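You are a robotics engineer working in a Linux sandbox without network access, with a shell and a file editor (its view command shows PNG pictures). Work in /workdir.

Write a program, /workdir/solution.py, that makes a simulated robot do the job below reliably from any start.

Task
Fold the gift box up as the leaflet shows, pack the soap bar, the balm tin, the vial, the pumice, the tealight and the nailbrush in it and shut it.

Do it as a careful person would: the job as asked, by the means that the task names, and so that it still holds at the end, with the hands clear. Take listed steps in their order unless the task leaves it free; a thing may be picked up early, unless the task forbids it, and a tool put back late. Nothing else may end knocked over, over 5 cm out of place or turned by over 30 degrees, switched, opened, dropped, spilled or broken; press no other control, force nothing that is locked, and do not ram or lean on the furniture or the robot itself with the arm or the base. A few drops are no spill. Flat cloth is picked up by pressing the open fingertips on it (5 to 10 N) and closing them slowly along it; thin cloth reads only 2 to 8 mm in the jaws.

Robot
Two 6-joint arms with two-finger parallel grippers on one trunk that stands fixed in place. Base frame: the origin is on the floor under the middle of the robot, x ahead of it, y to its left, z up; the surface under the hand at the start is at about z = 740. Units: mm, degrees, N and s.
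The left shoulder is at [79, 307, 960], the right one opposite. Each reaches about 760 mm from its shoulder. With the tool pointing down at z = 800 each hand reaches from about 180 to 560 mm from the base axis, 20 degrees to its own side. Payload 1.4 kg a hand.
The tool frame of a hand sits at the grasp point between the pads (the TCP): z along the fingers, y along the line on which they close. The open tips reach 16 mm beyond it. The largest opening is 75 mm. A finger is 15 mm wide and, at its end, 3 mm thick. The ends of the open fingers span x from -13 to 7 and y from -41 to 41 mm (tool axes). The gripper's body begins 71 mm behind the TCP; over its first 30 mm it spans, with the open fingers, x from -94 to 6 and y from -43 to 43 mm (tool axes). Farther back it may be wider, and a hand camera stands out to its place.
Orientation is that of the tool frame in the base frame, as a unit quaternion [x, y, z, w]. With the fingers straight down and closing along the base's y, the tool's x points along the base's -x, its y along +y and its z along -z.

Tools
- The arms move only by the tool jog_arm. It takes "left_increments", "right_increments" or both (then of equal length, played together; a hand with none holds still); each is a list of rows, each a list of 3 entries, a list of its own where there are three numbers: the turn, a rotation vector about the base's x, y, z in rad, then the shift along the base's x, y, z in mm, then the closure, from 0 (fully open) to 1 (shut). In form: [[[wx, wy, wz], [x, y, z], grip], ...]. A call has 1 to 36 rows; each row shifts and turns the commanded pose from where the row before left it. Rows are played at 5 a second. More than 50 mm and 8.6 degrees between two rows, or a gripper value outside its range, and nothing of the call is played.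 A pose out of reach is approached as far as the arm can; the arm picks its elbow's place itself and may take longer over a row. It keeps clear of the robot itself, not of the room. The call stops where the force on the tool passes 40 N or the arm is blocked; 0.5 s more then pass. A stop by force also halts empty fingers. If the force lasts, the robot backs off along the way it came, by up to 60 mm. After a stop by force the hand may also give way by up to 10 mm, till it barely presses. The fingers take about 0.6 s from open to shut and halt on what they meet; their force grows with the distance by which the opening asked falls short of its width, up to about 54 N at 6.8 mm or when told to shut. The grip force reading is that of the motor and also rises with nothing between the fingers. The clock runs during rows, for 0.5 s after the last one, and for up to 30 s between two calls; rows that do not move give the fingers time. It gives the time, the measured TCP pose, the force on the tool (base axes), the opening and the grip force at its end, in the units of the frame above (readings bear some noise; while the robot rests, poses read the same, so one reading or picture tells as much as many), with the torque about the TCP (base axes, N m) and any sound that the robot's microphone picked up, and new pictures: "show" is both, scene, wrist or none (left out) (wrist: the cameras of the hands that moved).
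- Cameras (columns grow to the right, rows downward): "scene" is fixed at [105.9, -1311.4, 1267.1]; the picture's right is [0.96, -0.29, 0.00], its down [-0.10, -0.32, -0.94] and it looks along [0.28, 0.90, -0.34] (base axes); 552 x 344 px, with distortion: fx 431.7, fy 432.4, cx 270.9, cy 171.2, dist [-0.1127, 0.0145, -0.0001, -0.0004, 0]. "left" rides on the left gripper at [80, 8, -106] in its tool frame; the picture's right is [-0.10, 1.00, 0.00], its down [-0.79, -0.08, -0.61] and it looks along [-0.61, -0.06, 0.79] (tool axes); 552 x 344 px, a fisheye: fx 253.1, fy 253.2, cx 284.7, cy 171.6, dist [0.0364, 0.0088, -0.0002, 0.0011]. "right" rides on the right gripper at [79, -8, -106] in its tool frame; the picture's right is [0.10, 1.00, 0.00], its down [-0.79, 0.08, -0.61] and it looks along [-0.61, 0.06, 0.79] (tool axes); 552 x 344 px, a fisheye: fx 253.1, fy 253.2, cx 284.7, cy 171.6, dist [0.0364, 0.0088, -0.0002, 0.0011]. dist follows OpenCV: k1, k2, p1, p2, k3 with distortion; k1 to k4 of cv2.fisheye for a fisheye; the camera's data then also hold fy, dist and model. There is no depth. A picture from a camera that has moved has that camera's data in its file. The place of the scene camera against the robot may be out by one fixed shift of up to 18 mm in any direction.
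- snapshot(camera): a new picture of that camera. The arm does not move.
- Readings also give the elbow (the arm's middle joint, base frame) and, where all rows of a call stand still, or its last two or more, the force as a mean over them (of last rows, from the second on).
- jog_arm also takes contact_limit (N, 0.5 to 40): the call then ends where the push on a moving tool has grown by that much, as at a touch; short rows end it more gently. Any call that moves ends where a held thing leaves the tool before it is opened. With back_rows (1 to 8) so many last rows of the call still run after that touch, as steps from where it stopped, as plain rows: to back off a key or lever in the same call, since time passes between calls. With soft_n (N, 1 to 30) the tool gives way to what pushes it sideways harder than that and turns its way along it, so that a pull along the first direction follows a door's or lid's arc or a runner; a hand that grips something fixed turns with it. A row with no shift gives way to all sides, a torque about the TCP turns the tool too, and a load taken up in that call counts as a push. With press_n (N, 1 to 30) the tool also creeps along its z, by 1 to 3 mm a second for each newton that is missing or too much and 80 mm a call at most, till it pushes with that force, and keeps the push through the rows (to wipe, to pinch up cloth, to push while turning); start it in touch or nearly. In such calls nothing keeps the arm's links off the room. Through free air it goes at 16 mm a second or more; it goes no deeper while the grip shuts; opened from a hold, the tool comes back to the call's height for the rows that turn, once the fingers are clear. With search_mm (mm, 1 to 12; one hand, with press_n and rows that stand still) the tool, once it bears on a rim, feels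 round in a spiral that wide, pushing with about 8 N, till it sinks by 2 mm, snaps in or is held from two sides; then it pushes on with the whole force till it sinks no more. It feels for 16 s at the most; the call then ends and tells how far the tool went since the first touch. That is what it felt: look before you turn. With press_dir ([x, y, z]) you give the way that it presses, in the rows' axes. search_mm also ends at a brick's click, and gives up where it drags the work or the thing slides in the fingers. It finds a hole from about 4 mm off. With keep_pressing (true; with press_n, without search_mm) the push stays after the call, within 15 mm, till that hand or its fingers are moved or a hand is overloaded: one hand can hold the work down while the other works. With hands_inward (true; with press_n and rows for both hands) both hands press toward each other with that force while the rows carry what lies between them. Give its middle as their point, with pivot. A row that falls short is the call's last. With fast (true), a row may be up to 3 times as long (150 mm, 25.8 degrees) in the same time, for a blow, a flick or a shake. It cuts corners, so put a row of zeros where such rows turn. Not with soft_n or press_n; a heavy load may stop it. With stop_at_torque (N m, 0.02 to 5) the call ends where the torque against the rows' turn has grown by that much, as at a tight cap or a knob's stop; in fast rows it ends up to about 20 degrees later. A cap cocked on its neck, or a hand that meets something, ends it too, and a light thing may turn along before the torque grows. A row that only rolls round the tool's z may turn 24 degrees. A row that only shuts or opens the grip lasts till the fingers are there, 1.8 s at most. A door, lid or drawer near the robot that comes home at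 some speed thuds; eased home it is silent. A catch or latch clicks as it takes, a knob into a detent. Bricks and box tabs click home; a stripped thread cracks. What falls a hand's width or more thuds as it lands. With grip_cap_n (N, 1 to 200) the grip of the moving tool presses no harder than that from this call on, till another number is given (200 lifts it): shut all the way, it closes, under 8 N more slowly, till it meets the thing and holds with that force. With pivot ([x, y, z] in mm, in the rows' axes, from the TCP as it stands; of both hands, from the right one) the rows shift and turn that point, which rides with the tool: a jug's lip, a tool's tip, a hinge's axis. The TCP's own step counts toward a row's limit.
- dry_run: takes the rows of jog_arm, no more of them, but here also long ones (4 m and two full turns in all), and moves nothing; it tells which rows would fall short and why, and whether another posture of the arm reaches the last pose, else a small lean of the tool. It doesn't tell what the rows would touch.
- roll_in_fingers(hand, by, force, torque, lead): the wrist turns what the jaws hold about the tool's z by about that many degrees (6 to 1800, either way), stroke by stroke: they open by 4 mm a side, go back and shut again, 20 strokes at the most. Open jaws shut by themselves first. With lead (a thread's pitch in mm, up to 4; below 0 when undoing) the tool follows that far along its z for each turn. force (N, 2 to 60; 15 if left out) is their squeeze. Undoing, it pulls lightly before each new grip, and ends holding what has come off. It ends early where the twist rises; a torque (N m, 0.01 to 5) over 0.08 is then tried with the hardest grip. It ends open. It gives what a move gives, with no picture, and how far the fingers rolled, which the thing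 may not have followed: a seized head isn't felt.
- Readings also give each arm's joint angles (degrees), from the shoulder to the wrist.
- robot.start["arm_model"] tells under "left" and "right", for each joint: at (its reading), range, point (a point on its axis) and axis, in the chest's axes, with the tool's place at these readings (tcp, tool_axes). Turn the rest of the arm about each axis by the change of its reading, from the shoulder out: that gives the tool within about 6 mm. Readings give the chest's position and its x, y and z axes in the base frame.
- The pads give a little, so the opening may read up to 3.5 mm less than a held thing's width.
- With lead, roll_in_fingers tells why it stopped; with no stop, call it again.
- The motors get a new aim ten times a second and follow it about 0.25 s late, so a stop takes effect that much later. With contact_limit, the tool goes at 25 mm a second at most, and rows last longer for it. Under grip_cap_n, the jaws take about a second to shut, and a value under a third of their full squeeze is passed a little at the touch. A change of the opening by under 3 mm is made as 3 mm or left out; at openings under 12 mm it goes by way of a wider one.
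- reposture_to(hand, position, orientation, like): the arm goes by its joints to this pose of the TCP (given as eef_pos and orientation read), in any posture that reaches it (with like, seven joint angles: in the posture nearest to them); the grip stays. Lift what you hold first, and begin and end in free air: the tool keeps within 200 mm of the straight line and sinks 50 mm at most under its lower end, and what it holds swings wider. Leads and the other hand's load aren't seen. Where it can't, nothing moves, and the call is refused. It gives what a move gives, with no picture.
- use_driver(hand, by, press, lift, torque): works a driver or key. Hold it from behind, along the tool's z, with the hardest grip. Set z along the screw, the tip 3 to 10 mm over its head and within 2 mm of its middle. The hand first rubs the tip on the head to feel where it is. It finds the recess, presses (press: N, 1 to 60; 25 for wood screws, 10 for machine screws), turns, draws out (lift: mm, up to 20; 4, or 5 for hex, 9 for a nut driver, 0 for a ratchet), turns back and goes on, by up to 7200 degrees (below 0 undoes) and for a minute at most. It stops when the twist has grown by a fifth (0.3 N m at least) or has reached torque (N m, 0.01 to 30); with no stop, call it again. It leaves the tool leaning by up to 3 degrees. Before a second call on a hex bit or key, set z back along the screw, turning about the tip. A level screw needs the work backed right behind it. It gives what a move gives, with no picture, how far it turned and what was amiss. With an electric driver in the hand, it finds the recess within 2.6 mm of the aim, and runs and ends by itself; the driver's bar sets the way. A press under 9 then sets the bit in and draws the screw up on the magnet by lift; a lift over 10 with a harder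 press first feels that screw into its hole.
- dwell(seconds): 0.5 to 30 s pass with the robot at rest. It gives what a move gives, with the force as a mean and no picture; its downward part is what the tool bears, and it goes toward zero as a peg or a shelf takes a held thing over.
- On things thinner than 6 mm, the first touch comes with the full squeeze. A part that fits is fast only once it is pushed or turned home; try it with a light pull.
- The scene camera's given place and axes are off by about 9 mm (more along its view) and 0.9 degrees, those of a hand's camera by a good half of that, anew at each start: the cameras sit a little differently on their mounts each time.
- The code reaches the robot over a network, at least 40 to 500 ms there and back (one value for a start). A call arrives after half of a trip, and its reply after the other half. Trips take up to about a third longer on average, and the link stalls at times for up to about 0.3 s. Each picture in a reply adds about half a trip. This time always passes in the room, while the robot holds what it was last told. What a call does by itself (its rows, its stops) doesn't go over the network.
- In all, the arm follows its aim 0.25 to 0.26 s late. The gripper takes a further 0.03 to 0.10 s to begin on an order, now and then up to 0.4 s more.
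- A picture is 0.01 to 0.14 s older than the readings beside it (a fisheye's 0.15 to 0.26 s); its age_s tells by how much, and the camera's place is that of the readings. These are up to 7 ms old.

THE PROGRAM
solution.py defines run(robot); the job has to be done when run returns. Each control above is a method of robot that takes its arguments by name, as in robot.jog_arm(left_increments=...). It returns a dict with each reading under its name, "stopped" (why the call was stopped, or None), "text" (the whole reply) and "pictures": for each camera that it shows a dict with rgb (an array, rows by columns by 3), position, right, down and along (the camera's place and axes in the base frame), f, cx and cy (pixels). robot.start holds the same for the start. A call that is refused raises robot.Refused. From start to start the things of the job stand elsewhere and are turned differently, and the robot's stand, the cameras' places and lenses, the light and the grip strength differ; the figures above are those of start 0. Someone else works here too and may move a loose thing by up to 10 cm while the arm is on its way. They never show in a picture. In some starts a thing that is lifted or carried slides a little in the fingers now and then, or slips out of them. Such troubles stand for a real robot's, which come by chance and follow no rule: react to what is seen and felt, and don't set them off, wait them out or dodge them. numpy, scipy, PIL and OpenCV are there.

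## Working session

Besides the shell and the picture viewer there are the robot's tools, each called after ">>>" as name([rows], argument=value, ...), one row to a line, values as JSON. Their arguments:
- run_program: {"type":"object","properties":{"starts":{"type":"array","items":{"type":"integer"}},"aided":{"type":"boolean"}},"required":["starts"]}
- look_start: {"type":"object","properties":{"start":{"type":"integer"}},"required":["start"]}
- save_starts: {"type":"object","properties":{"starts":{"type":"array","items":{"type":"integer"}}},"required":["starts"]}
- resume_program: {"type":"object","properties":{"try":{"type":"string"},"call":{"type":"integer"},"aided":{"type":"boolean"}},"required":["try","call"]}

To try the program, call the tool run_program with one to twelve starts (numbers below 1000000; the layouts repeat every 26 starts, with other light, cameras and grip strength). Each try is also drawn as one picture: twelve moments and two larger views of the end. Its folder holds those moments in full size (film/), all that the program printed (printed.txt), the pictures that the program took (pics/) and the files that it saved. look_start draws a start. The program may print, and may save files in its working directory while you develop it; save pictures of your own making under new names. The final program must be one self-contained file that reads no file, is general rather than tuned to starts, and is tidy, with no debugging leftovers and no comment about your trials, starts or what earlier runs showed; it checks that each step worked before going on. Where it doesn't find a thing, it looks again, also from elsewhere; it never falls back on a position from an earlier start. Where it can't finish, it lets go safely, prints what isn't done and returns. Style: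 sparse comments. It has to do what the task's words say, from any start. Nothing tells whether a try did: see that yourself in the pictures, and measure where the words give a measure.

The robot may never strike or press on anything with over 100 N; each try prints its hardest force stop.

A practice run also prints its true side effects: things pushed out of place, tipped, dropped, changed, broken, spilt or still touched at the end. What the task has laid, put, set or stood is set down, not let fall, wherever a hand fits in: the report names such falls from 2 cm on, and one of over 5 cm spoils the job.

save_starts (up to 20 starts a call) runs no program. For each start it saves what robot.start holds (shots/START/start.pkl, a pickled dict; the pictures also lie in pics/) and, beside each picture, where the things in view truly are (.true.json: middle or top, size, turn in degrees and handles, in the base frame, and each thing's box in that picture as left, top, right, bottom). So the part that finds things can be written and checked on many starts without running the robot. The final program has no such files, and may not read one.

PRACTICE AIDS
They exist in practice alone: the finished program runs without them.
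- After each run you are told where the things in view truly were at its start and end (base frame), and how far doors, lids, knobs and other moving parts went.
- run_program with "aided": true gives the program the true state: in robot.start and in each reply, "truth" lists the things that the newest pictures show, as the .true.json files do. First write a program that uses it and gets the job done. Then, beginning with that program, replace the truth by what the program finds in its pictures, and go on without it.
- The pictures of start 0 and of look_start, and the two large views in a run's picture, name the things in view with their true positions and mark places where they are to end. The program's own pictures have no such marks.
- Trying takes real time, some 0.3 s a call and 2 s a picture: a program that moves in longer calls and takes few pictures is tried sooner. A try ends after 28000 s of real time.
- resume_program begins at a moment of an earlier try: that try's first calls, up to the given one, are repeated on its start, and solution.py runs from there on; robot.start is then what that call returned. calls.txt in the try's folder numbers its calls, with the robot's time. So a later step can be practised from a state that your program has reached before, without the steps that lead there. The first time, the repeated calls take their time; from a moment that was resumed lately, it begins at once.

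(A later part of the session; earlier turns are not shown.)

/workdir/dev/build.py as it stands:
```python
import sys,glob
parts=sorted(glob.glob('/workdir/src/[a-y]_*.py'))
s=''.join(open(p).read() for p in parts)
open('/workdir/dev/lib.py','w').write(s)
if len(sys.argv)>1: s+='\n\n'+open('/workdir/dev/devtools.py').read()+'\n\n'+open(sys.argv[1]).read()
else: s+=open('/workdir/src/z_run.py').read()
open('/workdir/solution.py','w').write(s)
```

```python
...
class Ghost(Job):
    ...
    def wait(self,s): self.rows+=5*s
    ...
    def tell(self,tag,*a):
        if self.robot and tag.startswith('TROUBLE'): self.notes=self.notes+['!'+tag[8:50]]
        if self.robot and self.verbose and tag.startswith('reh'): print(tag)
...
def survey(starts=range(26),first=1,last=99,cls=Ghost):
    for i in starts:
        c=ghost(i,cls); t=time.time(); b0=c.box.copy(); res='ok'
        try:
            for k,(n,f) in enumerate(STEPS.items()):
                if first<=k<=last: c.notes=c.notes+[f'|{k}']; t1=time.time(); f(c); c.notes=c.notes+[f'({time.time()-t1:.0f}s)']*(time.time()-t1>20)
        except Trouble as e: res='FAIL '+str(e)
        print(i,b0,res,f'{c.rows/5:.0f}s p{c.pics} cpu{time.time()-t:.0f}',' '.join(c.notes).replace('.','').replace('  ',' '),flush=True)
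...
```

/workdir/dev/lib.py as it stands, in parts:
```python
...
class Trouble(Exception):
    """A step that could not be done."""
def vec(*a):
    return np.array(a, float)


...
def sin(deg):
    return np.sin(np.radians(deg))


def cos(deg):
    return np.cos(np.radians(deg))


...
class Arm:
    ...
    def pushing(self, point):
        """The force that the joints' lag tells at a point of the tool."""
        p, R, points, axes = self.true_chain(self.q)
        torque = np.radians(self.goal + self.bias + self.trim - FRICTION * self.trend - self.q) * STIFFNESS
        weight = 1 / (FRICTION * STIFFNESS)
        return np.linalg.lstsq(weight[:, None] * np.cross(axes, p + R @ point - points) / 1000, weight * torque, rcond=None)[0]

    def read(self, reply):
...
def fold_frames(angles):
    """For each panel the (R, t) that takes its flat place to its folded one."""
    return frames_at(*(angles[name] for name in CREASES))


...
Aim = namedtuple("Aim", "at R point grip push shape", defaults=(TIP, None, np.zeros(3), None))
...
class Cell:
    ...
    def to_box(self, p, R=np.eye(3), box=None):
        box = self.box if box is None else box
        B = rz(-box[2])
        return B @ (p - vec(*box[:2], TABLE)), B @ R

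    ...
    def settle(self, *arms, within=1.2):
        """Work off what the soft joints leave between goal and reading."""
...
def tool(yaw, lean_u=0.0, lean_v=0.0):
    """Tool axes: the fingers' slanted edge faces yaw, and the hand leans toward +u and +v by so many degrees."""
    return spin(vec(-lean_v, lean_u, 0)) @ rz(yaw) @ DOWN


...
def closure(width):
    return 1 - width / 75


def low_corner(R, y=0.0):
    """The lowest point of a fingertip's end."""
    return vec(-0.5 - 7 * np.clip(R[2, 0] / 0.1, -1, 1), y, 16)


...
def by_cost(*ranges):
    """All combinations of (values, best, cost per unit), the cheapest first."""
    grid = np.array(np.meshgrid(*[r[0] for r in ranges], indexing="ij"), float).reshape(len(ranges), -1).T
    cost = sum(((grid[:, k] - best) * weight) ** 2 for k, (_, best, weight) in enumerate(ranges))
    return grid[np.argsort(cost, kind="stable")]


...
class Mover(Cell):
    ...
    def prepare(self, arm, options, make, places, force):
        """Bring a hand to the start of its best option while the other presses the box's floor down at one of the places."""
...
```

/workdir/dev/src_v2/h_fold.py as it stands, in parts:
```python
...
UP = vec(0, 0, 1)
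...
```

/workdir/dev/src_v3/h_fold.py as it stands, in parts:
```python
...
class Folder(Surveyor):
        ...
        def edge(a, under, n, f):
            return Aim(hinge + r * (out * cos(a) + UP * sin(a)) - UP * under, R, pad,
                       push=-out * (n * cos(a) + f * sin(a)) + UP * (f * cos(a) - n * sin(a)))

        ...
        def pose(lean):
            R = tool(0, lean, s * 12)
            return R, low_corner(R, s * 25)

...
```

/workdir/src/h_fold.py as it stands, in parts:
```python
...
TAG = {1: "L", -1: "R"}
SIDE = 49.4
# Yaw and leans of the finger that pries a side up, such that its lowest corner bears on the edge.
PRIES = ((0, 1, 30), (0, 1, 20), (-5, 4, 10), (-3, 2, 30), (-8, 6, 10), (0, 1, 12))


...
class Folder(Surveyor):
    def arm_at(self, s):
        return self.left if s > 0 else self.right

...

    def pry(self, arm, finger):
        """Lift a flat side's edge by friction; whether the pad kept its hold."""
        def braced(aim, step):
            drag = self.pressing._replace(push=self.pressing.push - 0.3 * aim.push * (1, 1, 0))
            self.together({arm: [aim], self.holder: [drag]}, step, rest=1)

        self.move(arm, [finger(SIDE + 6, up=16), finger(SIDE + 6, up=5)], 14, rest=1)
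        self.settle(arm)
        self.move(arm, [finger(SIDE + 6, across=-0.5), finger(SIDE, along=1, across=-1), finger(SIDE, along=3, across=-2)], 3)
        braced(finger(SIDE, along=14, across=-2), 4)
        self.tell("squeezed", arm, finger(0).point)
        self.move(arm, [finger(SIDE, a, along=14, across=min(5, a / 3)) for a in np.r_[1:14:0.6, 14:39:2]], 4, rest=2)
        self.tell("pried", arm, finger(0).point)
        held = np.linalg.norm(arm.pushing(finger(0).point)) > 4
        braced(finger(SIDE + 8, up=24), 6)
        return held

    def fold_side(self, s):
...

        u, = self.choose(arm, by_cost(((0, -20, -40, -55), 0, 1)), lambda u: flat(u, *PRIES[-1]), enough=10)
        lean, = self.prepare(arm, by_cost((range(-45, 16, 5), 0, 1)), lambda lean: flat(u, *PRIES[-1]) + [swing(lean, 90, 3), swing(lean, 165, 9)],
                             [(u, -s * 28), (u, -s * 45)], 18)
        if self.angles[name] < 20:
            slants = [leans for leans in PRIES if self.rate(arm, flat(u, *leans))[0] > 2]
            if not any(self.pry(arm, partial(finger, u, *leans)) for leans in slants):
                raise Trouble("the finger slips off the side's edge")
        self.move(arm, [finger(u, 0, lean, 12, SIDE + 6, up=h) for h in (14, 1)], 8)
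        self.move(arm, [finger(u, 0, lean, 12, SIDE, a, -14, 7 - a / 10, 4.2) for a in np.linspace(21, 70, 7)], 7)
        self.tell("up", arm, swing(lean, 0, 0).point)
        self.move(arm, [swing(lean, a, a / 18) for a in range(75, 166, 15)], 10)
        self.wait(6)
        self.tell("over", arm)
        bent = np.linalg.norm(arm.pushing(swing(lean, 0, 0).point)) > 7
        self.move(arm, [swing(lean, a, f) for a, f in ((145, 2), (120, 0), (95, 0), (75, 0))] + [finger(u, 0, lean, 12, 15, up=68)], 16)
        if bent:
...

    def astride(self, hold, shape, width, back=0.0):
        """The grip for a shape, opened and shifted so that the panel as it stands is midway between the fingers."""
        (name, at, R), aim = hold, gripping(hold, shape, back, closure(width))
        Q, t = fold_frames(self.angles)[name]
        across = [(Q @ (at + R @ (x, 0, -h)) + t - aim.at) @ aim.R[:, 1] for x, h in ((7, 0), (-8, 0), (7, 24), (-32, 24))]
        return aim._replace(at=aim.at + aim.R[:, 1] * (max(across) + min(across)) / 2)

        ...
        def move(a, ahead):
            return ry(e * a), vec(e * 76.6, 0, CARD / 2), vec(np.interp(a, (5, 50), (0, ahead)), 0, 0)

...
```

View /workdir/tmp/m.png

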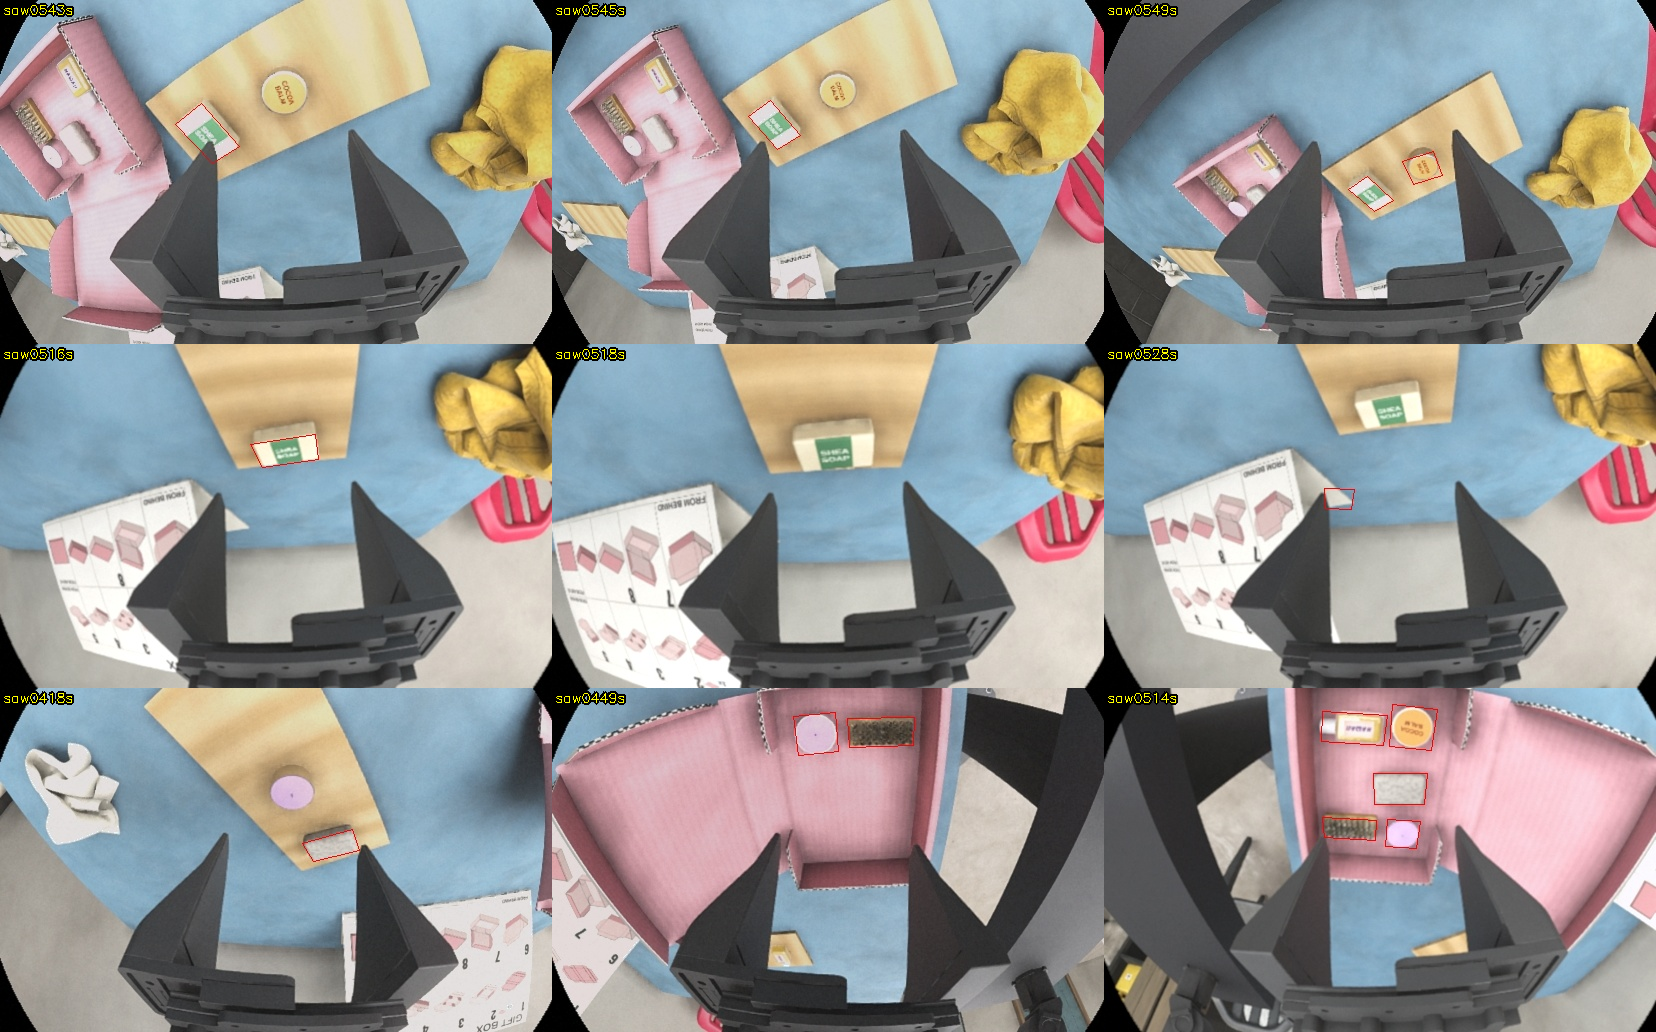

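```bash
cd /workdir; cat src/c_box.py | head -120; cat src/g_look.py
```

```text
# ---------------------------------------------------------------- the box
# Box frame: origin on the table under the middle of the floor, u toward the lid, v to the left.

CARD = 3.0


def mirrored(half):
    return half + [(u, -v) for u, v in half[::-1]]


def make_panels():
    """name: (parent, point on the crease, axis that folds it up, outline when flat)."""
    panels = {
        "floor": (None, (0, 0), (1, 0), mirrored([(-76.6, 106.4), (76.6, 106.4)])),
        "front": ("floor", (-76.6, 0), (0, 1), mirrored([(-125.7, 108.3), (-76.6, 108.3)])),
        "top": ("front", (-125.7, 0), (0, 1), mirrored([(-132.4, 104), (-125.7, 104)])),
        "inner": ("top", (-132.4, 0), (0, 1), mirrored(
            [(-180.5, 41), (-183.4, 43), (-183.4, 74), (-180.5, 76), (-180.5, 101.2), (-132.4, 104)])),
        "back": ("floor", (76.6, 0), (0, -1), mirrored([(76.6, 106.4), (126, 106.4)])),
        "lid": ("back", (126, 0), (0, -1), mirrored([(126, 101.7), (269.5, 101.7)])),
        "flap": ("lid", (269.5, 0), (0, -1), mirrored([(269.5, 97.2), (310.7, 85)])),
    }
    for s, tag in ((1, "L"), (-1, "R")):
        for name, parent, point, axis, outline in (
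            ("side", "floor", (0, 106.4), (s, 0), [(-73.2, 106.4), (-73.2, 155.8), (73.2, 155.8), (73.2, 106.4)]),
            ("fear", "side" + tag, (-73.2, 0), (0, 1),
             [(-133.6, 109.7), (-133.6, 144), (-113.7, 153.9), (-73.2, 153.9), (-73.2, 109.7)]),
            ("bear", "side" + tag, (73.2, 0), (0, -1),
             [(73.2, 109.7), (73.2, 153.8), (111, 153.8), (131, 143.7), (131, 109.7)]),
            ("wing", "lid", (0, 101.7), (s, 0),
             [(133.5, 101.7), (134.3, 107.4), (140.4, 118.7), (152.1, 128.6), (165.7, 136.7), (179, 142.9),
              (247.8, 142.9), (263.6, 101.7)]),
        ):
            panels[name + tag] = (parent, (point[0], s * point[1]), axis, [(u, s * v) for u, v in outline][::s])
    return {n: (p, vec(*pt, CARD / 2), vec(*ax, 0), np.array(o, float)) for n, (p, pt, ax, o) in panels.items()}


PANELS = make_panels()
CREASES = list(PANELS)[1:]
FLAT = dict.fromkeys(CREASES, 0.0)


def fold_frames(angles):
    """For each panel the (R, t) that takes its flat place to its folded one."""
    return frames_at(*(angles[name] for name in CREASES))


@lru_cache(maxsize=256)
def frames_at(*angles):
    frames = {"floor": (np.eye(3), np.zeros(3))}
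    for name, angle in zip(CREASES, angles):
        parent, point, axis, _ = PANELS[name]
        (R, t), Q = frames[parent], turn(axis, angle)
        frames[name] = R @ Q, t + R @ (point - Q @ point)
    return frames


def on_panel(angles, name, u, v, w=CARD / 2):
    R, t = fold_frames(angles)[name]
    return R @ vec(u, v, w) + t


def hull_lines(outline):
    hull = cv2.convexHull(outline.astype(np.float32))[:, 0].astype(float)
    along = unit(np.roll(hull, -1, 0) - hull)
    out = np.c_[along[:, 1], -along[:, 0]]
    return out, (hull * out).sum(1)


HULLS = {name: hull_lines(panel[3]) for name, panel in PANELS.items()}


def outside(name, uv):
    """How far flat points lie outside a panel's hull."""
    out, reach = HULLS[name]
    return (uv @ out.T - reach).max(-1)


# ---------------------------------------------------------------- looking

# The table as a grid of cells: rows along x, columns along y.
CELL = 4.0
GRID = np.stack(np.meshgrid(np.arange(0, 1000, CELL), np.arange(-760, 760, CELL), indexing="ij"), -1)
# A hand picture with the joint angles that it was taken at.
Shot = namedtuple("Shot", "arm q pic")
# Views of the blank in postures like those of the work: target u and v, distance, yaw, pitch and sideways lean.
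BLANK_VIEWS = ((60, 0, 340, -70, 0, 0), (-110, -30, 220, -105, 0, 0), (0, 60, 220, -35, 0, 35),
               (200, 0, 240, 0, 30, 0), (170, 60, 240, 0, 15, 30), (0, 60, 220, 105, 0, 0))


def from_above(pic, camera, xy, z):
    """A picture's colours at places on a level plane, and which of them it shows from steeply enough."""
    d = np.concatenate([xy, np.full(xy.shape[:-1] + (1,), z)], -1) - camera[0]
    uv = pic.pixels(d @ camera[1])
    rgb = cv2.remap(cv2.GaussianBlur(pic.rgb, (0, 0), 0.7), *uv.astype(np.float32).transpose(2, 0, 1), cv2.INTER_LINEAR)
    return rgb, pic.holds(uv) & (uv[..., 1] < 245) & (unit(d)[..., 2] < -0.42)


def stamp(outlines, yaw, size):
    """Outlines turned by yaw and drawn as grid cells round the middle of a square."""
    mask = np.zeros((2 * size + 1,) * 2, np.uint8)
    for outline in outlines:
        cv2.fillPoly(mask, [np.rint(16 * ((outline @ rz(yaw)[:2, :2].T)[:, ::-1] / CELL + size)).astype(np.int32)], 1, shift=4)
    return mask


def best_match(votes, outlines, yaws):
    """Where outlines lie on cells that vote for them, with a rim of cells against: (share of agreement, place and yaw)."""
    size, found = int(max(np.linalg.norm(o, axis=1).max() for o in outlines) / CELL) + 8, []
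    for yaw in yaws:
        mask = stamp(outlines, yaw, size)
        kernel = 2.0 * mask - cv2.dilate(mask, np.ones((13, 13)))
        score = cv2.filter2D(votes.astype(np.float32), -1, kernel, borderType=cv2.BORDER_CONSTANT) / np.abs(kernel).sum()
        found.append((score.max(), vec(*GRID[np.unravel_index(score.argmax(), score.shape)], yaw)))
    return max(found, key=lambda f: f[0])


class Looker(Mover):
    """Finds things with the hands' cameras."""

    def __init__(self, robot):
        super().__init__(robot)
        self.shots = []
        self.balance = {hand: white_balance(robot.start["pictures"][hand]) for hand in HANDS}

    def photograph(self, arm, goal=None):
        if goal is not None:
            self.travel(arm, goal, 0.0, rest=2)
        pic = develop(self.robot.snapshot(camera=arm.name)["pictures"][arm.name], self.balance[arm.name])
        self.shots.append(Shot(arm, arm.q - BACKLASH * arm.trend, pic))
        return pic

    def votes(self, judge, z=TABLE):
        """The mean over the pictures of what judge says of each cell's colour; 0 is no opinion."""
        total, count = 0.0, 1e-6
        for arm, q, pic in self.shots:
            rgb, shown = from_above(pic, arm.camera(q=q), GRID, z)
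            vote = judge(rgb, pic) * shown
            total, count = total + vote, count + np.abs(vote)
        return total / count

    def view_aim(self, arm, target, far, yaw, pitch, lean=0.0):
        """An aim from which the hand's camera has a point of the box frame in the clear part of its picture."""
        out = heading(self.to_world(target)[0] - arm.points[0]) - self.box[2]
        R = rz(out) @ ry(-pitch) @ rx(-arm.side * lean) @ rz(yaw) @ DOWN
        return Aim(target - far * R @ arm.mount[1] @ unit(vec(0, -0.3, 1)), R, arm.mount[0], 0.0)

    def view(self, arm, target, far, yaw, pitch, lean=0, shun=()):
        """The possible view that is nearest to the one asked for, and its yaw."""
        def aims(far, yaw, pitch, lean):
            aim = self.view_aim(arm, target, far, yaw, pitch, lean)
            if any(abs(yaw - y) < 40 for y in shun) or aim.at[2] - target[2] < 0.55 * far:
                return []
            fingers = self.fingers(aim)
            return [aim] if min(self.gap_to_box(fingers, self.angles), self.gap_to_room(fingers)) > 25 else []

        other = self.other(arm)
        views = by_cost((far + vec(-40, 0, 60), far, 0.3), (range(-105, 106, 35), yaw, 0.4), (range(-15, 46, 15), pitch, 1),
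                        (np.unique([0, lean / 2, lean]), lean, 1.2))
        view = self.choose(arm, views, aims, enough=20, avoid=self.balls(other) if other.exit else None)
        return aims(*view)[0], view[1]

    def find_box(self):
        """Look over the table till the box is seen."""
        self.shots, frames = [], fold_frames(self.angles)
        outlines = [(flat @ frames[name][0].T + frames[name][1])[:, :2] for name, flat in BORDERS.items()]
        for inward, lift, pitch in ((38, 10, 0), (15, 0, 10), (55, 0, 20)):
            for arm in self.arms.values():
                self.learn_mount(arm, self.photograph(arm, vec(inward, lift, 85, 95 - lift - pitch, 90, 0)))
                self.photograph(arm, vec(inward - 45, lift, 85, 90 - lift - pitch, 90, 0))
            votes = self.votes(lambda rgb, pic: is_card(rgb) - 1.0 * is_ground(rgb))
            share, box = best_match(votes, outlines, range(-90, 91, 5))
            if share > 0.45:
                self.box = box
                self.forget_box(12, 3)
                return
        raise Trouble("the box is not to be seen")

    def calibrate(self):
        """Learn each arm's errors from views of the flat blank."""
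        for arm in self.arms.values():
            s, good, bad = arm.side, 0, 0
            for u, v, far, yaw, pitch, lean in BLANK_VIEWS * 2:
                pic = self.photograph(arm, self.view(arm, vec(u, s * v, 0), far, s * yaw, pitch, lean)[0])
                self.learn_mount(arm, pic)
                good, bad = (good + 1, 0) if self.see_box(arm, pic) else (good, bad + 1)
                self.saw(arm, pic, {})
                if good == len(BLANK_VIEWS):
                    break
                if bad == 2:
                    self.find_box()
            else:
                raise Trouble(f"the {arm.name} hand's camera does not make out the flat box")

    def look(self, arm, target, loose, far=330, mm=10, deg=4):
        """Find the box's place and its loose creases (name: spread), from another side if need be."""
        if not self.other(arm).exit:
            self.park(self.other(arm))
        tried = []
        for attempt in range(5):
            if attempt == 3:
                self.find_box()
                self.park(self.other(arm))
                tried, mm, deg = [], 20, 6
            aim, yaw = self.view(arm, target, far, -35 * arm.side, 0, shun=tried)
            pic, before, fits = self.photograph(arm, aim), self.belief, []
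            tried.append(yaw)
            for afresh in (False, True):
                if afresh:
                    self.glimpse_box(arm, pic, loose, mm, deg)
                self.forget_box(6, 2)
                fit = self.see_box(arm, pic, {name: 4 for name in loose})
                if fit and fit["share"] > 0.7 - 0.06 * attempt:
                    fits.append((fit["count"] * fit["share"], fit, self.belief))
                self.belief = before
            if fits:
                _, self.last_fit, self.belief = max(fits, key=lambda f: f[0])
            self.saw(arm, pic, loose)
            if fits:
                return self.last_fit
        raise Trouble("the box does not look as it should")

    def saw(self, *a):
        pass
```

```bash
cd /workdir; cat src/b_arm.py; cat dev/ghost.py; sed -n '/===== 2/,$p' runs/066_start35/log.txt | cut -c1-220 | head -60
```

```text
# ---------------------------------------------------------------- arms

WORK = vec(380, 0, TABLE)
# What differs between an arm's readings and its true pose: joint zeros, sag of the wrist,
# turn and shift of its foot, turn and shift of its camera.
ARM_SPREAD = np.r_[0.5, 1.2, 1.2, 3.5, 1.5, 3.0, 0.1, 0.2, [0.9] * 3, [9.0] * 3, [0.4] * 3, [6.0] * 3]
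BACKLASH = vec(0.1, 0, 0, 0, 0.07, 0.04)
FRICTION = vec(0.15, 0.3, 0.25, 0.25, 0.28, 0.2)
STIFFNESS = vec(80, 80, 80, 10, 10, 10)
# An arm that trails its command by much more than this counts as blocked.
LONGEST_LEAD = 88


class Arm:
    def __init__(self, name, start):
        model, chest = start["arm_model"][name], np.array(start["chest position"])
        self.name, self.side = name, 1 if name == "left" else -1
        self.used = [i for i, a in enumerate(model["axis"]) if np.linalg.norm(a) > 0.5]
        self.zero = np.array(model["at"])[self.used]
        self.low, self.high = np.array(model["range"])[self.used].T
        self.points = np.array(model["point"])[self.used] + chest
        self.axes = unit(np.array(model["axis"])[self.used])
        self.p0 = np.array(start[name + "_eef_pos"], float)
        self.R0 = Rotation.from_matrix(np.array(model["tool_axes"]).T).as_matrix()
        self.cross = [(skew(a), skew(a) @ skew(a)) for a in self.axes]
        along = unit(vec(-0.6093, -0.0596 * self.side, 0.7907))
        right = unit(np.cross(np.cross(along, vec(-0.0975 * self.side, 0.9952, 0)), along))
        self.mount = vec(79.7, 7.8 * self.side, -106.5), np.array([right, np.cross(along, right), along]).T
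        self.errors = np.zeros(len(ARM_SPREAD))
        self.q, self.trend = self.zero.copy(), np.zeros(6)
        self.goal, self.trim, self.bias = self.q.copy(), np.zeros(6), np.zeros(6)
        self.sent = self.chain(self.q)[:2]
        self.grip, self.width, self.exit, self.hold, self.load = 0.0, 75.0, [], None, np.zeros((0, 4))

    def chain(self, q):
        """Tool pose, joint points and joint axes as the readings have them."""
        R, t, points, axes = np.eye(3), np.zeros(3), np.zeros((6, 3)), np.zeros((6, 3))
        angles = np.radians(q - self.zero)
        for j, (k, kk) in enumerate(self.cross):
            points[j], axes[j] = R @ self.points[j] + t, R @ self.axes[j]
            R = R @ (np.eye(3) + np.sin(angles[j]) * k + (1 - np.cos(angles[j])) * kk)
            t = points[j] - R @ self.points[j]
        return R @ self.p0 + t, R @ self.R0, points, axes

    def true_chain(self, q, errors=None):
        e = self.errors if errors is None else errors
        p, R, points, axes = self.chain(q)
        lever = p + R @ (-40, 0, -100) - points[3:5]
        load = 0.011 * (lever[:, 0] * axes[3:5, 1] - lever[:, 1] * axes[3:5, 0])
        q = q + e[:6]
        q[3:5] += (0.2 + e[6:8]) * load
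        p, R, points, axes = self.chain(q)
        Q = spin(e[8:11])
        shift = WORK - Q @ WORK + e[11:14]
        return Q @ p + shift, Q @ R, points @ Q.T + shift, axes @ Q.T

    def pose(self, errors=None, q=None):
        return self.true_chain(self.q - BACKLASH * self.trend if q is None else q, errors)[:2]

    def camera_on_tool(self, e):
        return self.mount[0] + e[3:], spin(e[:3]) @ self.mount[1]

    def camera(self, errors=None, q=None):
        e = self.errors if errors is None else errors
        (p, R), (mp, mR) = self.pose(e, q), self.camera_on_tool(e[14:])
        return p + R @ mp, R @ mR

    def room(self, q):
        return min((q - self.low).min(), (self.high - q).min(), q[2] - 24, 65 - abs(q[4] - 90))

    def solve(self, p, R, q=None, chain=None):
        """Joint angles for a true pose and their least distance from a limit (below 0: no reach)."""
        if q is None:
            out = heading(p - self.points[0])
            roll = wrap(heading(-R[:, 0]) - out)
            q = vec(out * self.axes[0][2], 30, 95, 35, 90, 0)
            q[5] = np.clip(roll * np.sign(self.chain(q)[3][5, 2]), -110, 110)
        for _ in range(30):
            pp, RR, points, axes = (chain or self.true_chain)(q)
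            miss = np.r_[p - pp, 3.5 * spin_of(R @ RR.T)]
            if miss @ miss < 0.01:
                return q, self.room(q)
            J = np.vstack([np.radians(np.cross(axes, pp - points)).T, 3.5 * axes.T])
            step = J.T @ np.linalg.solve(J @ J.T + 0.01 * np.eye(6), miss)
            q = q + step * min(1, 25 / np.abs(step).max())
        return q, -100.0

    def strain(self, q, point, push):
        """How far the joints' aims must lead for a point of the tool to push with that force."""
        p, R, points, axes = self.true_chain(q)
        levers = np.cross(axes, p + R @ point - points)
        lead = levers @ push / 1000 / STIFFNESS
        return np.degrees(lead) * min(1, LONGEST_LEAD / (np.linalg.norm(lead @ levers) + 1e-9))

    def pushing(self, point):
        """The force that the joints' lag tells at a point of the tool."""
        p, R, points, axes = self.true_chain(self.q)
        torque = np.radians(self.goal + self.bias + self.trim - FRICTION * self.trend - self.q) * STIFFNESS
        weight = 1 / (FRICTION * STIFFNESS)
        return np.linalg.lstsq(weight[:, None] * np.cross(axes, p + R @ point - points) / 1000, weight * torque, rcond=None)[0]

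    def read(self, reply):
        q = np.array(reply[self.name + "_joint angles"], float)[self.used]
        p, _, points, axes = self.chain(q)
        J = np.radians(np.cross(axes, p - points)).T
        q = q + J.T @ np.linalg.solve(J @ J.T + 25 * np.eye(3), np.array(reply[self.name + "_eef_pos"]) - p)
        self.trend = np.clip(self.trend + (q - self.q) / 0.15, -1, 1)
        self.q, self.width = q, reply[self.name + "_grip_width"]
        self.force = np.array(reply.get(self.name + "_mean force", reply[self.name + "_contact_force"]), float)
import os,sys,pickle,time,traceback; sys.path.insert(0,'/workdir/dev')
import numpy as np
from lib import *
import lib
np.set_printoptions(precision=0,suppress=True,linewidth=170)
LAY=pickle.load(open('/workdir/dev/layouts.pkl','rb'))
class Rob:
    def __init__(s,i): s.start=pickle.load(open(f'/workdir/shots/{i}/start.pkl','rb'))
class Ghost(Job):
    rows=0; notes=[]; pics=0; verbose=False
    def play(self,tracks,rest=0,show=None,**o):
        n=max(len(t) for t in tracks.values())+rest; self.rows+=n+2.5
        for arm,t in tracks.items():
            if t: arm.goal,arm.grip,arm.bias=t[-1]; arm.q=arm.goal.copy(); arm.width=75*(1-arm.grip)
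        return {'stopped':None}
    def photograph(self,arm,goal=None):
        if goal is not None: self.travel(arm,goal,0.0,rest=2)
        self.pics+=1; self.shots=[Shot(arm,arm.q,None)]
    def glimpse_box(self,*a): pass
    def see_box(self,*a): return dict(share=1,count=100)
    def expect(self,*a): pass
    def wait(self,s): self.rows+=5*s
    def lock_front(self,arm,pinch):
        r=self.robot; c=self.clicks
        try: super().lock_front(arm,pinch)
        except Trouble as e:
            if 'click' not in str(e): raise
            self.move(arm,[pinch._replace(at=pinch.at+60*UP,grip=None)],14)
    def carry(self,arm,name,take,put):
        super().carry(arm,name,take,put)
        d=heading(put.R[:,0])-heading(take.R[:,0]); s=self.spots[name]
        self.set_spot(name,Spot(self.to_world(put.at)[0],s.turn+d,1))
    def spot_things(self,arm,pic,middle,reach):
        return [n for n,s in self.spots.items() if np.abs(s.at-middle)[:2].max()<reach]
    def slide_box(self,way):
        self.notes=self.notes+[f"slide{way[-1]}"]; super().slide_box(way)
    def tell(self,tag,*a):
        if self.robot and tag.startswith('TROUBLE'): self.notes=self.notes+['!'+tag[8:50]]
        if self.robot and self.verbose and tag.startswith('reh'): print(tag)
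    def note(self,arm,b):
        if self.robot: self.notes=self.notes+[f"{arm.name[0]}{b[0]:.0f}"]
def ghost(i,cls=Ghost):
    c=cls(Rob(i)); L=pickle.loads(pickle.dumps(LAY[i%26])); G=np.array(eval(os.environ.get('GAUGE','0,0')),float)
    L['shirt']=L['shirt']+G
    for x in [L['box'],*L['boards'],*L['items'].values()]: x[:2]+=G
    c.box=L['box'].copy()
    c.boards=[Block(b[:2],b[2],BOARD,748) for b in L['boards']]
    at=L['shirt']+(198+146,-590)
    c.blocks.update(enumerate(c.boards+[Block(at,0,vec(146,250),TABLE+45),Block(at,0,vec(121,225),TABLE+120)]+[Block(p,0,vec(h,h),TABLE+z) for p in (L['shirt'],L['shirt']+(12,-1134)) for h,z in ((80,45),(55,120))]))
    for n,it in L['items'].items(): c.set_spot([k for k in THINGS if n in k or k in n][0],Spot(vec(*it[:2],748),it[2],1))
    return c
def survey(starts=range(26),first=1,last=99,cls=Ghost):
    for i in starts:
        c=ghost(i,cls); t=time.time(); b0=c.box.copy(); res='ok'
        try:
            for k,(n,f) in enumerate(STEPS.items()):
                if first<=k<=last: c.notes=c.notes+[f'|{k}']; t1=time.time(); f(c); c.notes=c.notes+[f'({time.time()-t1:.0f}s)']*(time.time()-t1>20)
        except Trouble as e: res='FAIL '+str(e)
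        print(i,b0,res,f'{c.rows/5:.0f}s p{c.pics} cpu{time.time()-t:.0f}',' '.join(c.notes).replace('.','').replace('  ',' '),flush=True)
if __name__=='__main__': survey([int(a) for a in sys.argv[1:]])
===== 2 fold in the ears
 plan left [0, -10] None 12
hold sideL t271 c123 l tip[-0,107,19] lag[-0,0,1] P[0.2,-0.3,-0.9] w2.1 box[317.0,-170.0,-9.0] sideL=88 fearL=-12 bearL=-12
 plan right [-36, 139, 1, 0] None 139
hold bearR t276 c126 r tip[99,-126,29] lag[0,-0,-2] P[0.0,0.4,1.1] w2.1 box[317.0,-169.0,-9.0] sideR=89
ear t276 c126 r tip[99,-126,29] lag[0,-0,-2] P[0.0,0.4,1.1] w2.1 
held t286 c128 r tip[50,-87,33] lag[1,-0,0] P[0.2,0.1,-1.3] w2.1 box[318.0,-170.0,-9.0] z743.0 tilt1 bearR=139 sideR=87
off t290 c131 box[317.0,-169.0,-9.0] bearR=77
 plan right [81, 154, -1, -12] None 153
hold bearR t300 c134 r tip[80,-62,34] lag[-0,0,0] P[-0.2,-0.1,0.3] w2.1 box[317.0,-169.0,-10.0] bearR=81
ear t300 c134 r tip[80,-62,34] lag[-0,0,0] P[-0.2,-0.1,0.3] w2.1 
held t309 c136 r tip[36,-85,34] lag[4,2,1] P[-0.7,-0.9,-1.2] w2.1 box[320.0,-170.0,-8.0] bearR=150
off t315 c139 box[318.0,-169.0,-9.0] bearR=89
 saw 141 right 316,-170,-10 d-2.1,0.4,-1.3 n210 0.85 sideL=90±0.7(88) sideR=91±2.3(87)
TROUBLE there is no place on the table where the hands have room t321 c141 box[318.0,-170.0,-9.0] 
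 saw 147 left 316,-169,-10 d-1.7,1.3,-1.3 n196 0.89 sideL=87±0.7(86) sideR=89±0.8(87)
TROUBLE there is no place on the table where the hands have room t343 c147 sideL=86
 saw 149 left 316,-168,-10 d-1.6,1.6,-1.2 n206 0.89 sideL=87±0.7(86) sideR=88±0.8(87)
TROUBLE there is no place on the table where the hands have room t354 c149 
 saw 151 left 317,-168,-10 d-1.4,1.8,-1.1 n210 0.85 sideL=87±0.7(86) sideR=88±0.8(87)
TROUBLE there is no place on the table where the hands have room t365 c151 
 saw 153 left 317,-168,-10 d-1.5,1.8,-1.2 n179 0.72 sideL=87±0.7(86) sideR=88±0.8(87)
Traceback (most recent call last):
  File "solution.py", line 2332, in run
    STEPS[names[k]](c); dump(c, f'{k:02d}')
    ~~~~~~~~~~~~~~~^^^
  File "solution.py", line 2140, in fold_ears
    self.repeat(partial(self.where_room, x, [partial(fold, s=s, e=e)], self.look_at_tray, 2, 15), lambda failed: not failed,
    ~~~~~~~~~~~^^^^^^^^^^^^^^^^^^^^^^^^^^^^^^^^^^^^^^^^^^^^^^^^^^^^^^^^^^^^^^^^^^^^^^^^^^^^^^^^^^^^^^^^^^^^^^^^^^^^^^^^^^^^^
  File "solution.py", line 2102, in repeat
    raise trouble or Trouble("it did not come out as it should")
  File "solution.py", line 2087, in attempt
    act()
    ~~~^^
  File "solution.py", line 2120, in where_room
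    step, moved = self.make_room(x, steps, enough, slack)
                  ~~~~~~~~~~~~~~^^^^^^^^^^^^^^^^^^^^^^^^^
  File "solution.py", line 1610, in make_room
    raise Trouble("there is no place on the table where the hands have room")
<run_path>.Trouble: there is no place on the table where the hands have room
```

```bash
cd /workdir; cp src/h_fold.py tmp/h_fold_old.py; python - <<'E'
import sys; sys.path.insert(0,'dev')
s=open('src/h_fold.py').read()
a=s.index('    def pry(self, arm, finger):'); b=s.index('        self.move(arm, [finger(u, 0, lean, 12, SIDE + 6, up=h) for h in (14, 1)], 8)')
new='''    def pry(self, s):
        """Lift a back ear's outer edge by friction, then use the ear as a lever to bend the flat side up."""
        arm, side, ear = self.arm_at(s), "side" + TAG[s], "bear" + TAG[s]

        def finger(lean, a, b, inward=0, lift=0, out=0, up=0):
            shape = self.shape(**{side: a, ear: b})
            Q, t = fold_frames(shape)[ear]
            return Aim(Q @ vec(101, s * (153.8 + out), 0.5) + t + up * UP, tool(s * 4, -2, s * lean), vec(7, s * 32, 16), closure(64),
                       Q @ vec(0, -s * inward, lift), shape)

        def outline(lean):
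            return [finger(lean, 0, 0, out=8, up=62), finger(lean, 0, 0, 5), finger(lean, 42, 35, 11, 3)]

        def drawn_in(aim):
            p, R = self.to_box(*arm.pose())
            return s * (aim.at - p - R @ aim.point)[1] if self.robot else 0

        lean, = self.prepare(arm, by_cost(((8, 12, 16), 8, 1)), outline, [(45, -s * 28), (45, -s * 45), (15, -s * 45)], 18)
        self.move(arm, [finger(lean, 0, 0, out=6, up=h) for h in (16, 5)], 14, rest=1)
        self.settle(arm)
        self.move(arm, [finger(lean, 0, 0, 0, -0.5, out=6), finger(lean, 0, 0, 1, -1), finger(lean, 0, 0, 3, -2), finger(lean, 0, 0, 5, -1.5)], 3, rest=1)
        self.tell("squeezed", arm, finger(lean, 0, 0).point)
        for stage in (((0.5, 2, 5, 0), (1.5, 5, 5, 1), (3, 10, 5, 2), (4, 16, 5.5, 2.5)), ((5, 24, 6.5, 2.8), (7, 32, 8, 3)),
                      ((10, 35, 10, 3), (15, 35, 11, 3), (22, 35, 11, 3)), ((32, 35, 10, 3), (42, 35, 9, 3))):
            aims = [finger(lean, *step) for step in stage]
            self.move(arm, aims, 3, rest=2)
            self.tell(f"pried {drawn_in(aims[-1]):.0f}", arm, aims[-1].point)
            if drawn_in(aims[-1]) > 14:
                self.move(arm, [finger(lean, *stage[-1][:2], out=-10, up=30)], 8)
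                raise Trouble("the finger slips off the ear's edge")
        self.wait(2)
        self.move(arm, [finger(lean, 30, 25, 2, 1), finger(lean, 22, 20), finger(lean, 22, 20, out=10, up=-4), finger(lean, 22, 20, out=14, up=30)], 6)
        self.angles.update({side: 21, ear: 18})
        self.tell("set")

    def fold_side(self, s):
        """Get a finger under a side and swing it well past upright."""
        arm, name, out = self.arm_at(s), "side" + TAG[s], vec(0, s, 0)

        def finger(u, lean, r, a=0, up=0, along=0, across=0):
            R, ray, normal = tool(0, lean, s * 12), out * cos(a) + UP * sin(a), UP * cos(a) - out * sin(a)
            return Aim(vec(u, s * 106.4, 0.5 + up) + r * ray, R, low_corner(R, s * 25), closure(50), across * normal - along * ray)

        def swing(u, lean, a, force):
            return finger(u, lean, 38, a, across=force)._replace(shape=self.shape(**{name: a}))

        def outline(*option):
            return [finger(*option, SIDE + 8, up=62), finger(*option, SIDE, along=7), swing(*option, 90, 3), swing(*option, 165, 9)]

        if self.angles[name] < 13:
            self.pry(s)
        options = by_cost(((20, 0, -20), 15, 0.3), (range(-45, 16, 5), 0, 1))
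        option = self.prepare(arm, options, outline, [(45, -s * 28), (45, -s * 45), (15, -s * 45), (-15, -s * 45)], 18)
        self.move(arm, [finger(*option, SIDE + 6, up=h) for h in (14, 1)], 8)
        self.move(arm, [finger(*option, SIDE, a, -14, 7 - a / 10, 4.2) for a in np.linspace(21, 70, 7)], 7)
        self.tell("up", arm, swing(*option, 0, 0).point)
        self.move(arm, [swing(*option, a, a / 18) for a in range(75, 166, 15)], 10)
        self.wait(6)
        self.tell("over", arm)
        bent = np.linalg.norm(arm.pushing(swing(*option, 0, 0).point)) > 7
        self.move(arm, [swing(*option, a, f) for a, f in ((145, 2), (120, 0), (95, 0), (75, 0))] + [finger(*option, 15, up=68)], 16)
        if bent:
            self.angles.update({name: 90, "fear" + TAG[s]: -18, "bear" + TAG[s]: -18})

'''
b=s.index('    def astride(')
s=s[:a]+new+s[b:]
s=s.replace('''# Yaw and leans of the finger that pries a side up, such that its lowest corner bears on the edge.
PRIES = ((0, 1, 30), (0, 1, 20), (-5, 4, 10), (-3, 2, 30), (-8, 6, 10), (0, 1, 12))
''','')
open('src/h_fold.py','w').write(s)
E
cat > dev/gs.py <<'E'
import sys; sys.path.insert(0,'/workdir/dev')
from ghost import *
survey([int(a) for a in sys.argv[3:]] or range(26),int(sys.argv[1]),int(sys.argv[2]))
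E
python dev/build.py; (OMP_NUM_THREADS=1 python dev/gs.py 1 1 $(seq 0 12) > tmp/ga.txt & OMP_NUM_THREADS=1 python dev/gs.py 1 1 $(seq 13 25) > tmp/gb.txt; wait); cat tmp/ga.txt tmp/gb.txt; sed -n '/===== 1/,/===== 2/p' runs/066_start35/log.txt | cut -c1-200 | tail -32
```

```text
0 [ 391. -101.   -1.] ok 127s p3 cpu2 |1 r18 r25 l15 l18
1 [362. -56.  -7.] ok 129s p3 cpu2 |1 r12 r25 l16 l21
2 [376. -50. -12.] FAIL the left hand has no room for its next move 78s p6 cpu1 |1 r13 r24 l0 !the left hand has no room for its next mov l0 !the left hand has no room for its next mov l0 !the left hand has no room for its next mov l0 !the left hand has no room for its next mov
3 [342.  39.  22.] FAIL the right hand has no room for its next move 10s p5 cpu0 |1 r0 !the right hand has no room for its next mo r0 !the right hand has no room for its next mo r0 !the right hand has no room for its next mo r0 !the right hand has no room for its next mo
4 [337.  56.  17.] ok 129s p3 cpu2 |1 r19 r25 l20 l20
5 [379. -36. -32.] FAIL the left hand has no room for its next move 80s p6 cpu1 |1 r24 r26 l0 !the left hand has no room for its next mov l0 !the left hand has no room for its next mov l0 !the left hand has no room for its next mov l0 !the left hand has no room for its next mov
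6 [379.   0. -10.] ok 130s p3 cpu2 |1 r12 r19 l15 l21
7 [330.  44. -22.] ok 131s p3 cpu2 |1 r24 r23 l16 l21
8 [ 401. -133.   16.] FAIL the right hand has no room for its next move 10s p5 cpu0 |1 r0 !the right hand has no room for its next mo r0 !the right hand has no room for its next mo r0 !the right hand has no room for its next mo r0 !the right hand has no room for its next mo
9 [ 317. -169.   -9.] FAIL the left hand cannot reach [ 97. 132.  44.] of the box 215s p6 cpu3 |1 r14 r25 l3 !the left hand cannot reach [ 97 132 44 l3 !the left hand cannot reach [ 97 132 44 l3 !the left hand cannot reach [ 97 132 44 l3 !the left hand cannot reach [ 97 132 44
10 [361. -64.  -2.] ok 129s p3 cpu2 |1 r22 r25 l18 l21
11 [430. -66. -15.] FAIL the left hand has no room for its next move 80s p6 cpu2 |1 r21 r24 l0 !the left hand has no room for its next mov l0 !the left hand has no room for its next mov l0 !the left hand has no room for its next mov l0 !the left hand has no room for its next mov
12 [364. -45.  11.] ok 128s p3 cpu1 |1 r16 r25 l15 l14
13 [460.  27.  29.] FAIL the right hand has no room for its next move 10s p5 cpu1 |1 r0 !the right hand has no room for its next mo r0 !the right hand has no room for its next mo r0 !the right hand has no room for its next mo r0 !the right hand has no room for its next mo
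14 [428. -20.   5.] FAIL the right hand has no room for its next move 11s p5 cpu1 |1 r0 !the right hand has no room for its next mo r0 !the right hand has no room for its next mo r0 !the right hand has no room for its next mo r0 !the right hand has no room for its next mo
15 [404. -22.   3.] ok 127s p3 cpu2 |1 r15 r25 l17 l21
16 [340. -57.  -4.] ok 129s p3 cpu2 |1 r13 r25 l19 l21
17 [390.  77.   4.] ok 127s p3 cpu2 |1 r5 r23 l20 l21
18 [ 337. -144.    2.] ok 130s p3 cpu2 |1 r21 r25 l19 l13
19 [340.  47.   3.] ok 129s p3 cpu2 |1 r20 r22 l12 l21
20 [ 378. -129.    1.] ok 130s p3 cpu2 |1 r18 r25 l18 l15
21 [390. -24.  14.] FAIL the right hand has no room for its next move 9s p5 cpu0 |1 r0 !the right hand has no room for its next mo r0 !the right hand has no room for its next mo r0 !the right hand has no room for its next mo r0 !the right hand has no room for its next mo
22 [389. -46.  16.] FAIL the right hand has no room for its next move 9s p5 cpu0 |1 r0 !the right hand has no room for its next mo r0 !the right hand has no room for its next mo r0 !the right hand has no room for its next mo r0 !the right hand has no room for its next mo
23 [365.  58. -14.] ok 129s p3 cpu2 |1 r17 r13 l16 l21
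24 [ 333. -167.  -13.] FAIL the left hand has no room for its next move 78s p6 cpu2 |1 r15 r25 l0 !the left hand has no room for its next mov l0 !the left hand has no room for its next mov l0 !the left hand has no room for its next mov l0 !the left hand has no room for its next mov
25 [362. -16.  17.] ok 128s p3 cpu1 |1 r15 r25 l19 l15
===== 1 fold up the sides
 saw 44 right 315,-169,-10 d-2.3,-0.4,-1.3 n165 1.00 
 plan right [0] [0, 28, 0, -15, 30] 11
squeezed t92 c53 r tip[-1,-152,3] lag[-1,4,2] P[0.0,13.4,-3.5] w51.1 box[317.0,-169.0,-9.0] 
pried t100 c55 r tip[-2,-143,29] lag[-2,2,-2] P[0.4,13.5,-2.7] w51.1 box[317.0,-168.0,-9.0] sideR=30
up t109 c58 r tip[-1,-129,35] lag[-0,-6,2] P[0.2,5.6,-2.0] w50.4 sideR=58
over t118 c60 r tip[-1,-45,21] lag[-1,0,5] P[0.4,3.9,-13.2] w50.0 sideR=158 fearR=-70 bearR=-70
 saw 66 right 315,-169,-10 d-2.0,-1.2,-1.2 n236 0.88 sideR=92±0.8(92) fearR=-19±4.0(-36) bearR=-36±0.6(-36)
 plan left [0] [0, -45, 0, 0, 20] 14
squeezed t147 c73 l tip[-1,152,3] lag[-1,-4,3] P[0.2,-13.3,-2.5] w51.1 box[317.0,-169.0,-9.0] sideR=92 fearR=-36 bearR=-36
pried t156 c75 l tip[1,84,53] lag[1,-62,22] P[-0.1,0.5,-0.7] w50.0 
squeezed t164 c80 l tip[-2,151,2] lag[-2,-5,2] P[0.5,-12.8,-2.5] w51.4 
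pried t173 c82 l tip[3,73,48] lag[3,-72,17] P[-0.1,0.6,1.5] w50.0 box[317.0,-170.0,-9.0] 
squeezed t182 c89 l tip[-0,150,1] lag[-0,-6,0] P[0.4,-12.1,-1.9] w51.4 
pried t191 c91 l tip[5,64,36] lag[5,-81,5] P[0.1,0.5,1.5] w50.0 
squeezed t202 c98 l tip[-0,151,3] lag[-0,-5,3] P[0.2,-13.1,-2.5] w51.1 
pried t210 c100 l tip[1,82,54] lag[1,-64,23] P[-0.2,1.0,-0.2] w50.0 
squeezed t220 c107 l tip[0,149,1] lag[0,-7,0] P[0.3,-12.2,-2.1] w51.4 
pried t229 c109 l tip[0,143,24] lag[0,-2,-7] P[0.0,-13.4,-2.6] w51.4 sideL=27
up t237 c112 l tip[2,133,37] lag[2,10,4] P[-0.1,-6.1,-0.8] w50.8 box[317.0,-171.0,-9.0] sideL=51
over t246 c114 l tip[3,44,30] lag[3,-1,15] P[0.6,-4.2,-11.6] w50.0 sideL=147 bearL=-28 fearL=-28
 saw 120 left 316,-169,-10 d-1.4,1.7,-1.1 n271 0.96 sideL=87±2.3(86) fearL=-13±0.8(-12) bearL=-12±0.7(-12)
CHECKPOINT 01 call 120
cpu 3 angles front=0 top=0 inner=0 back=0 lid=0 flap=0 sideL=87 fearL=-13 bearL=-12 wingL=0 sideR=92 fearR=-19 bearR=-36 wingR=0
===== 2 fold in the ears
```

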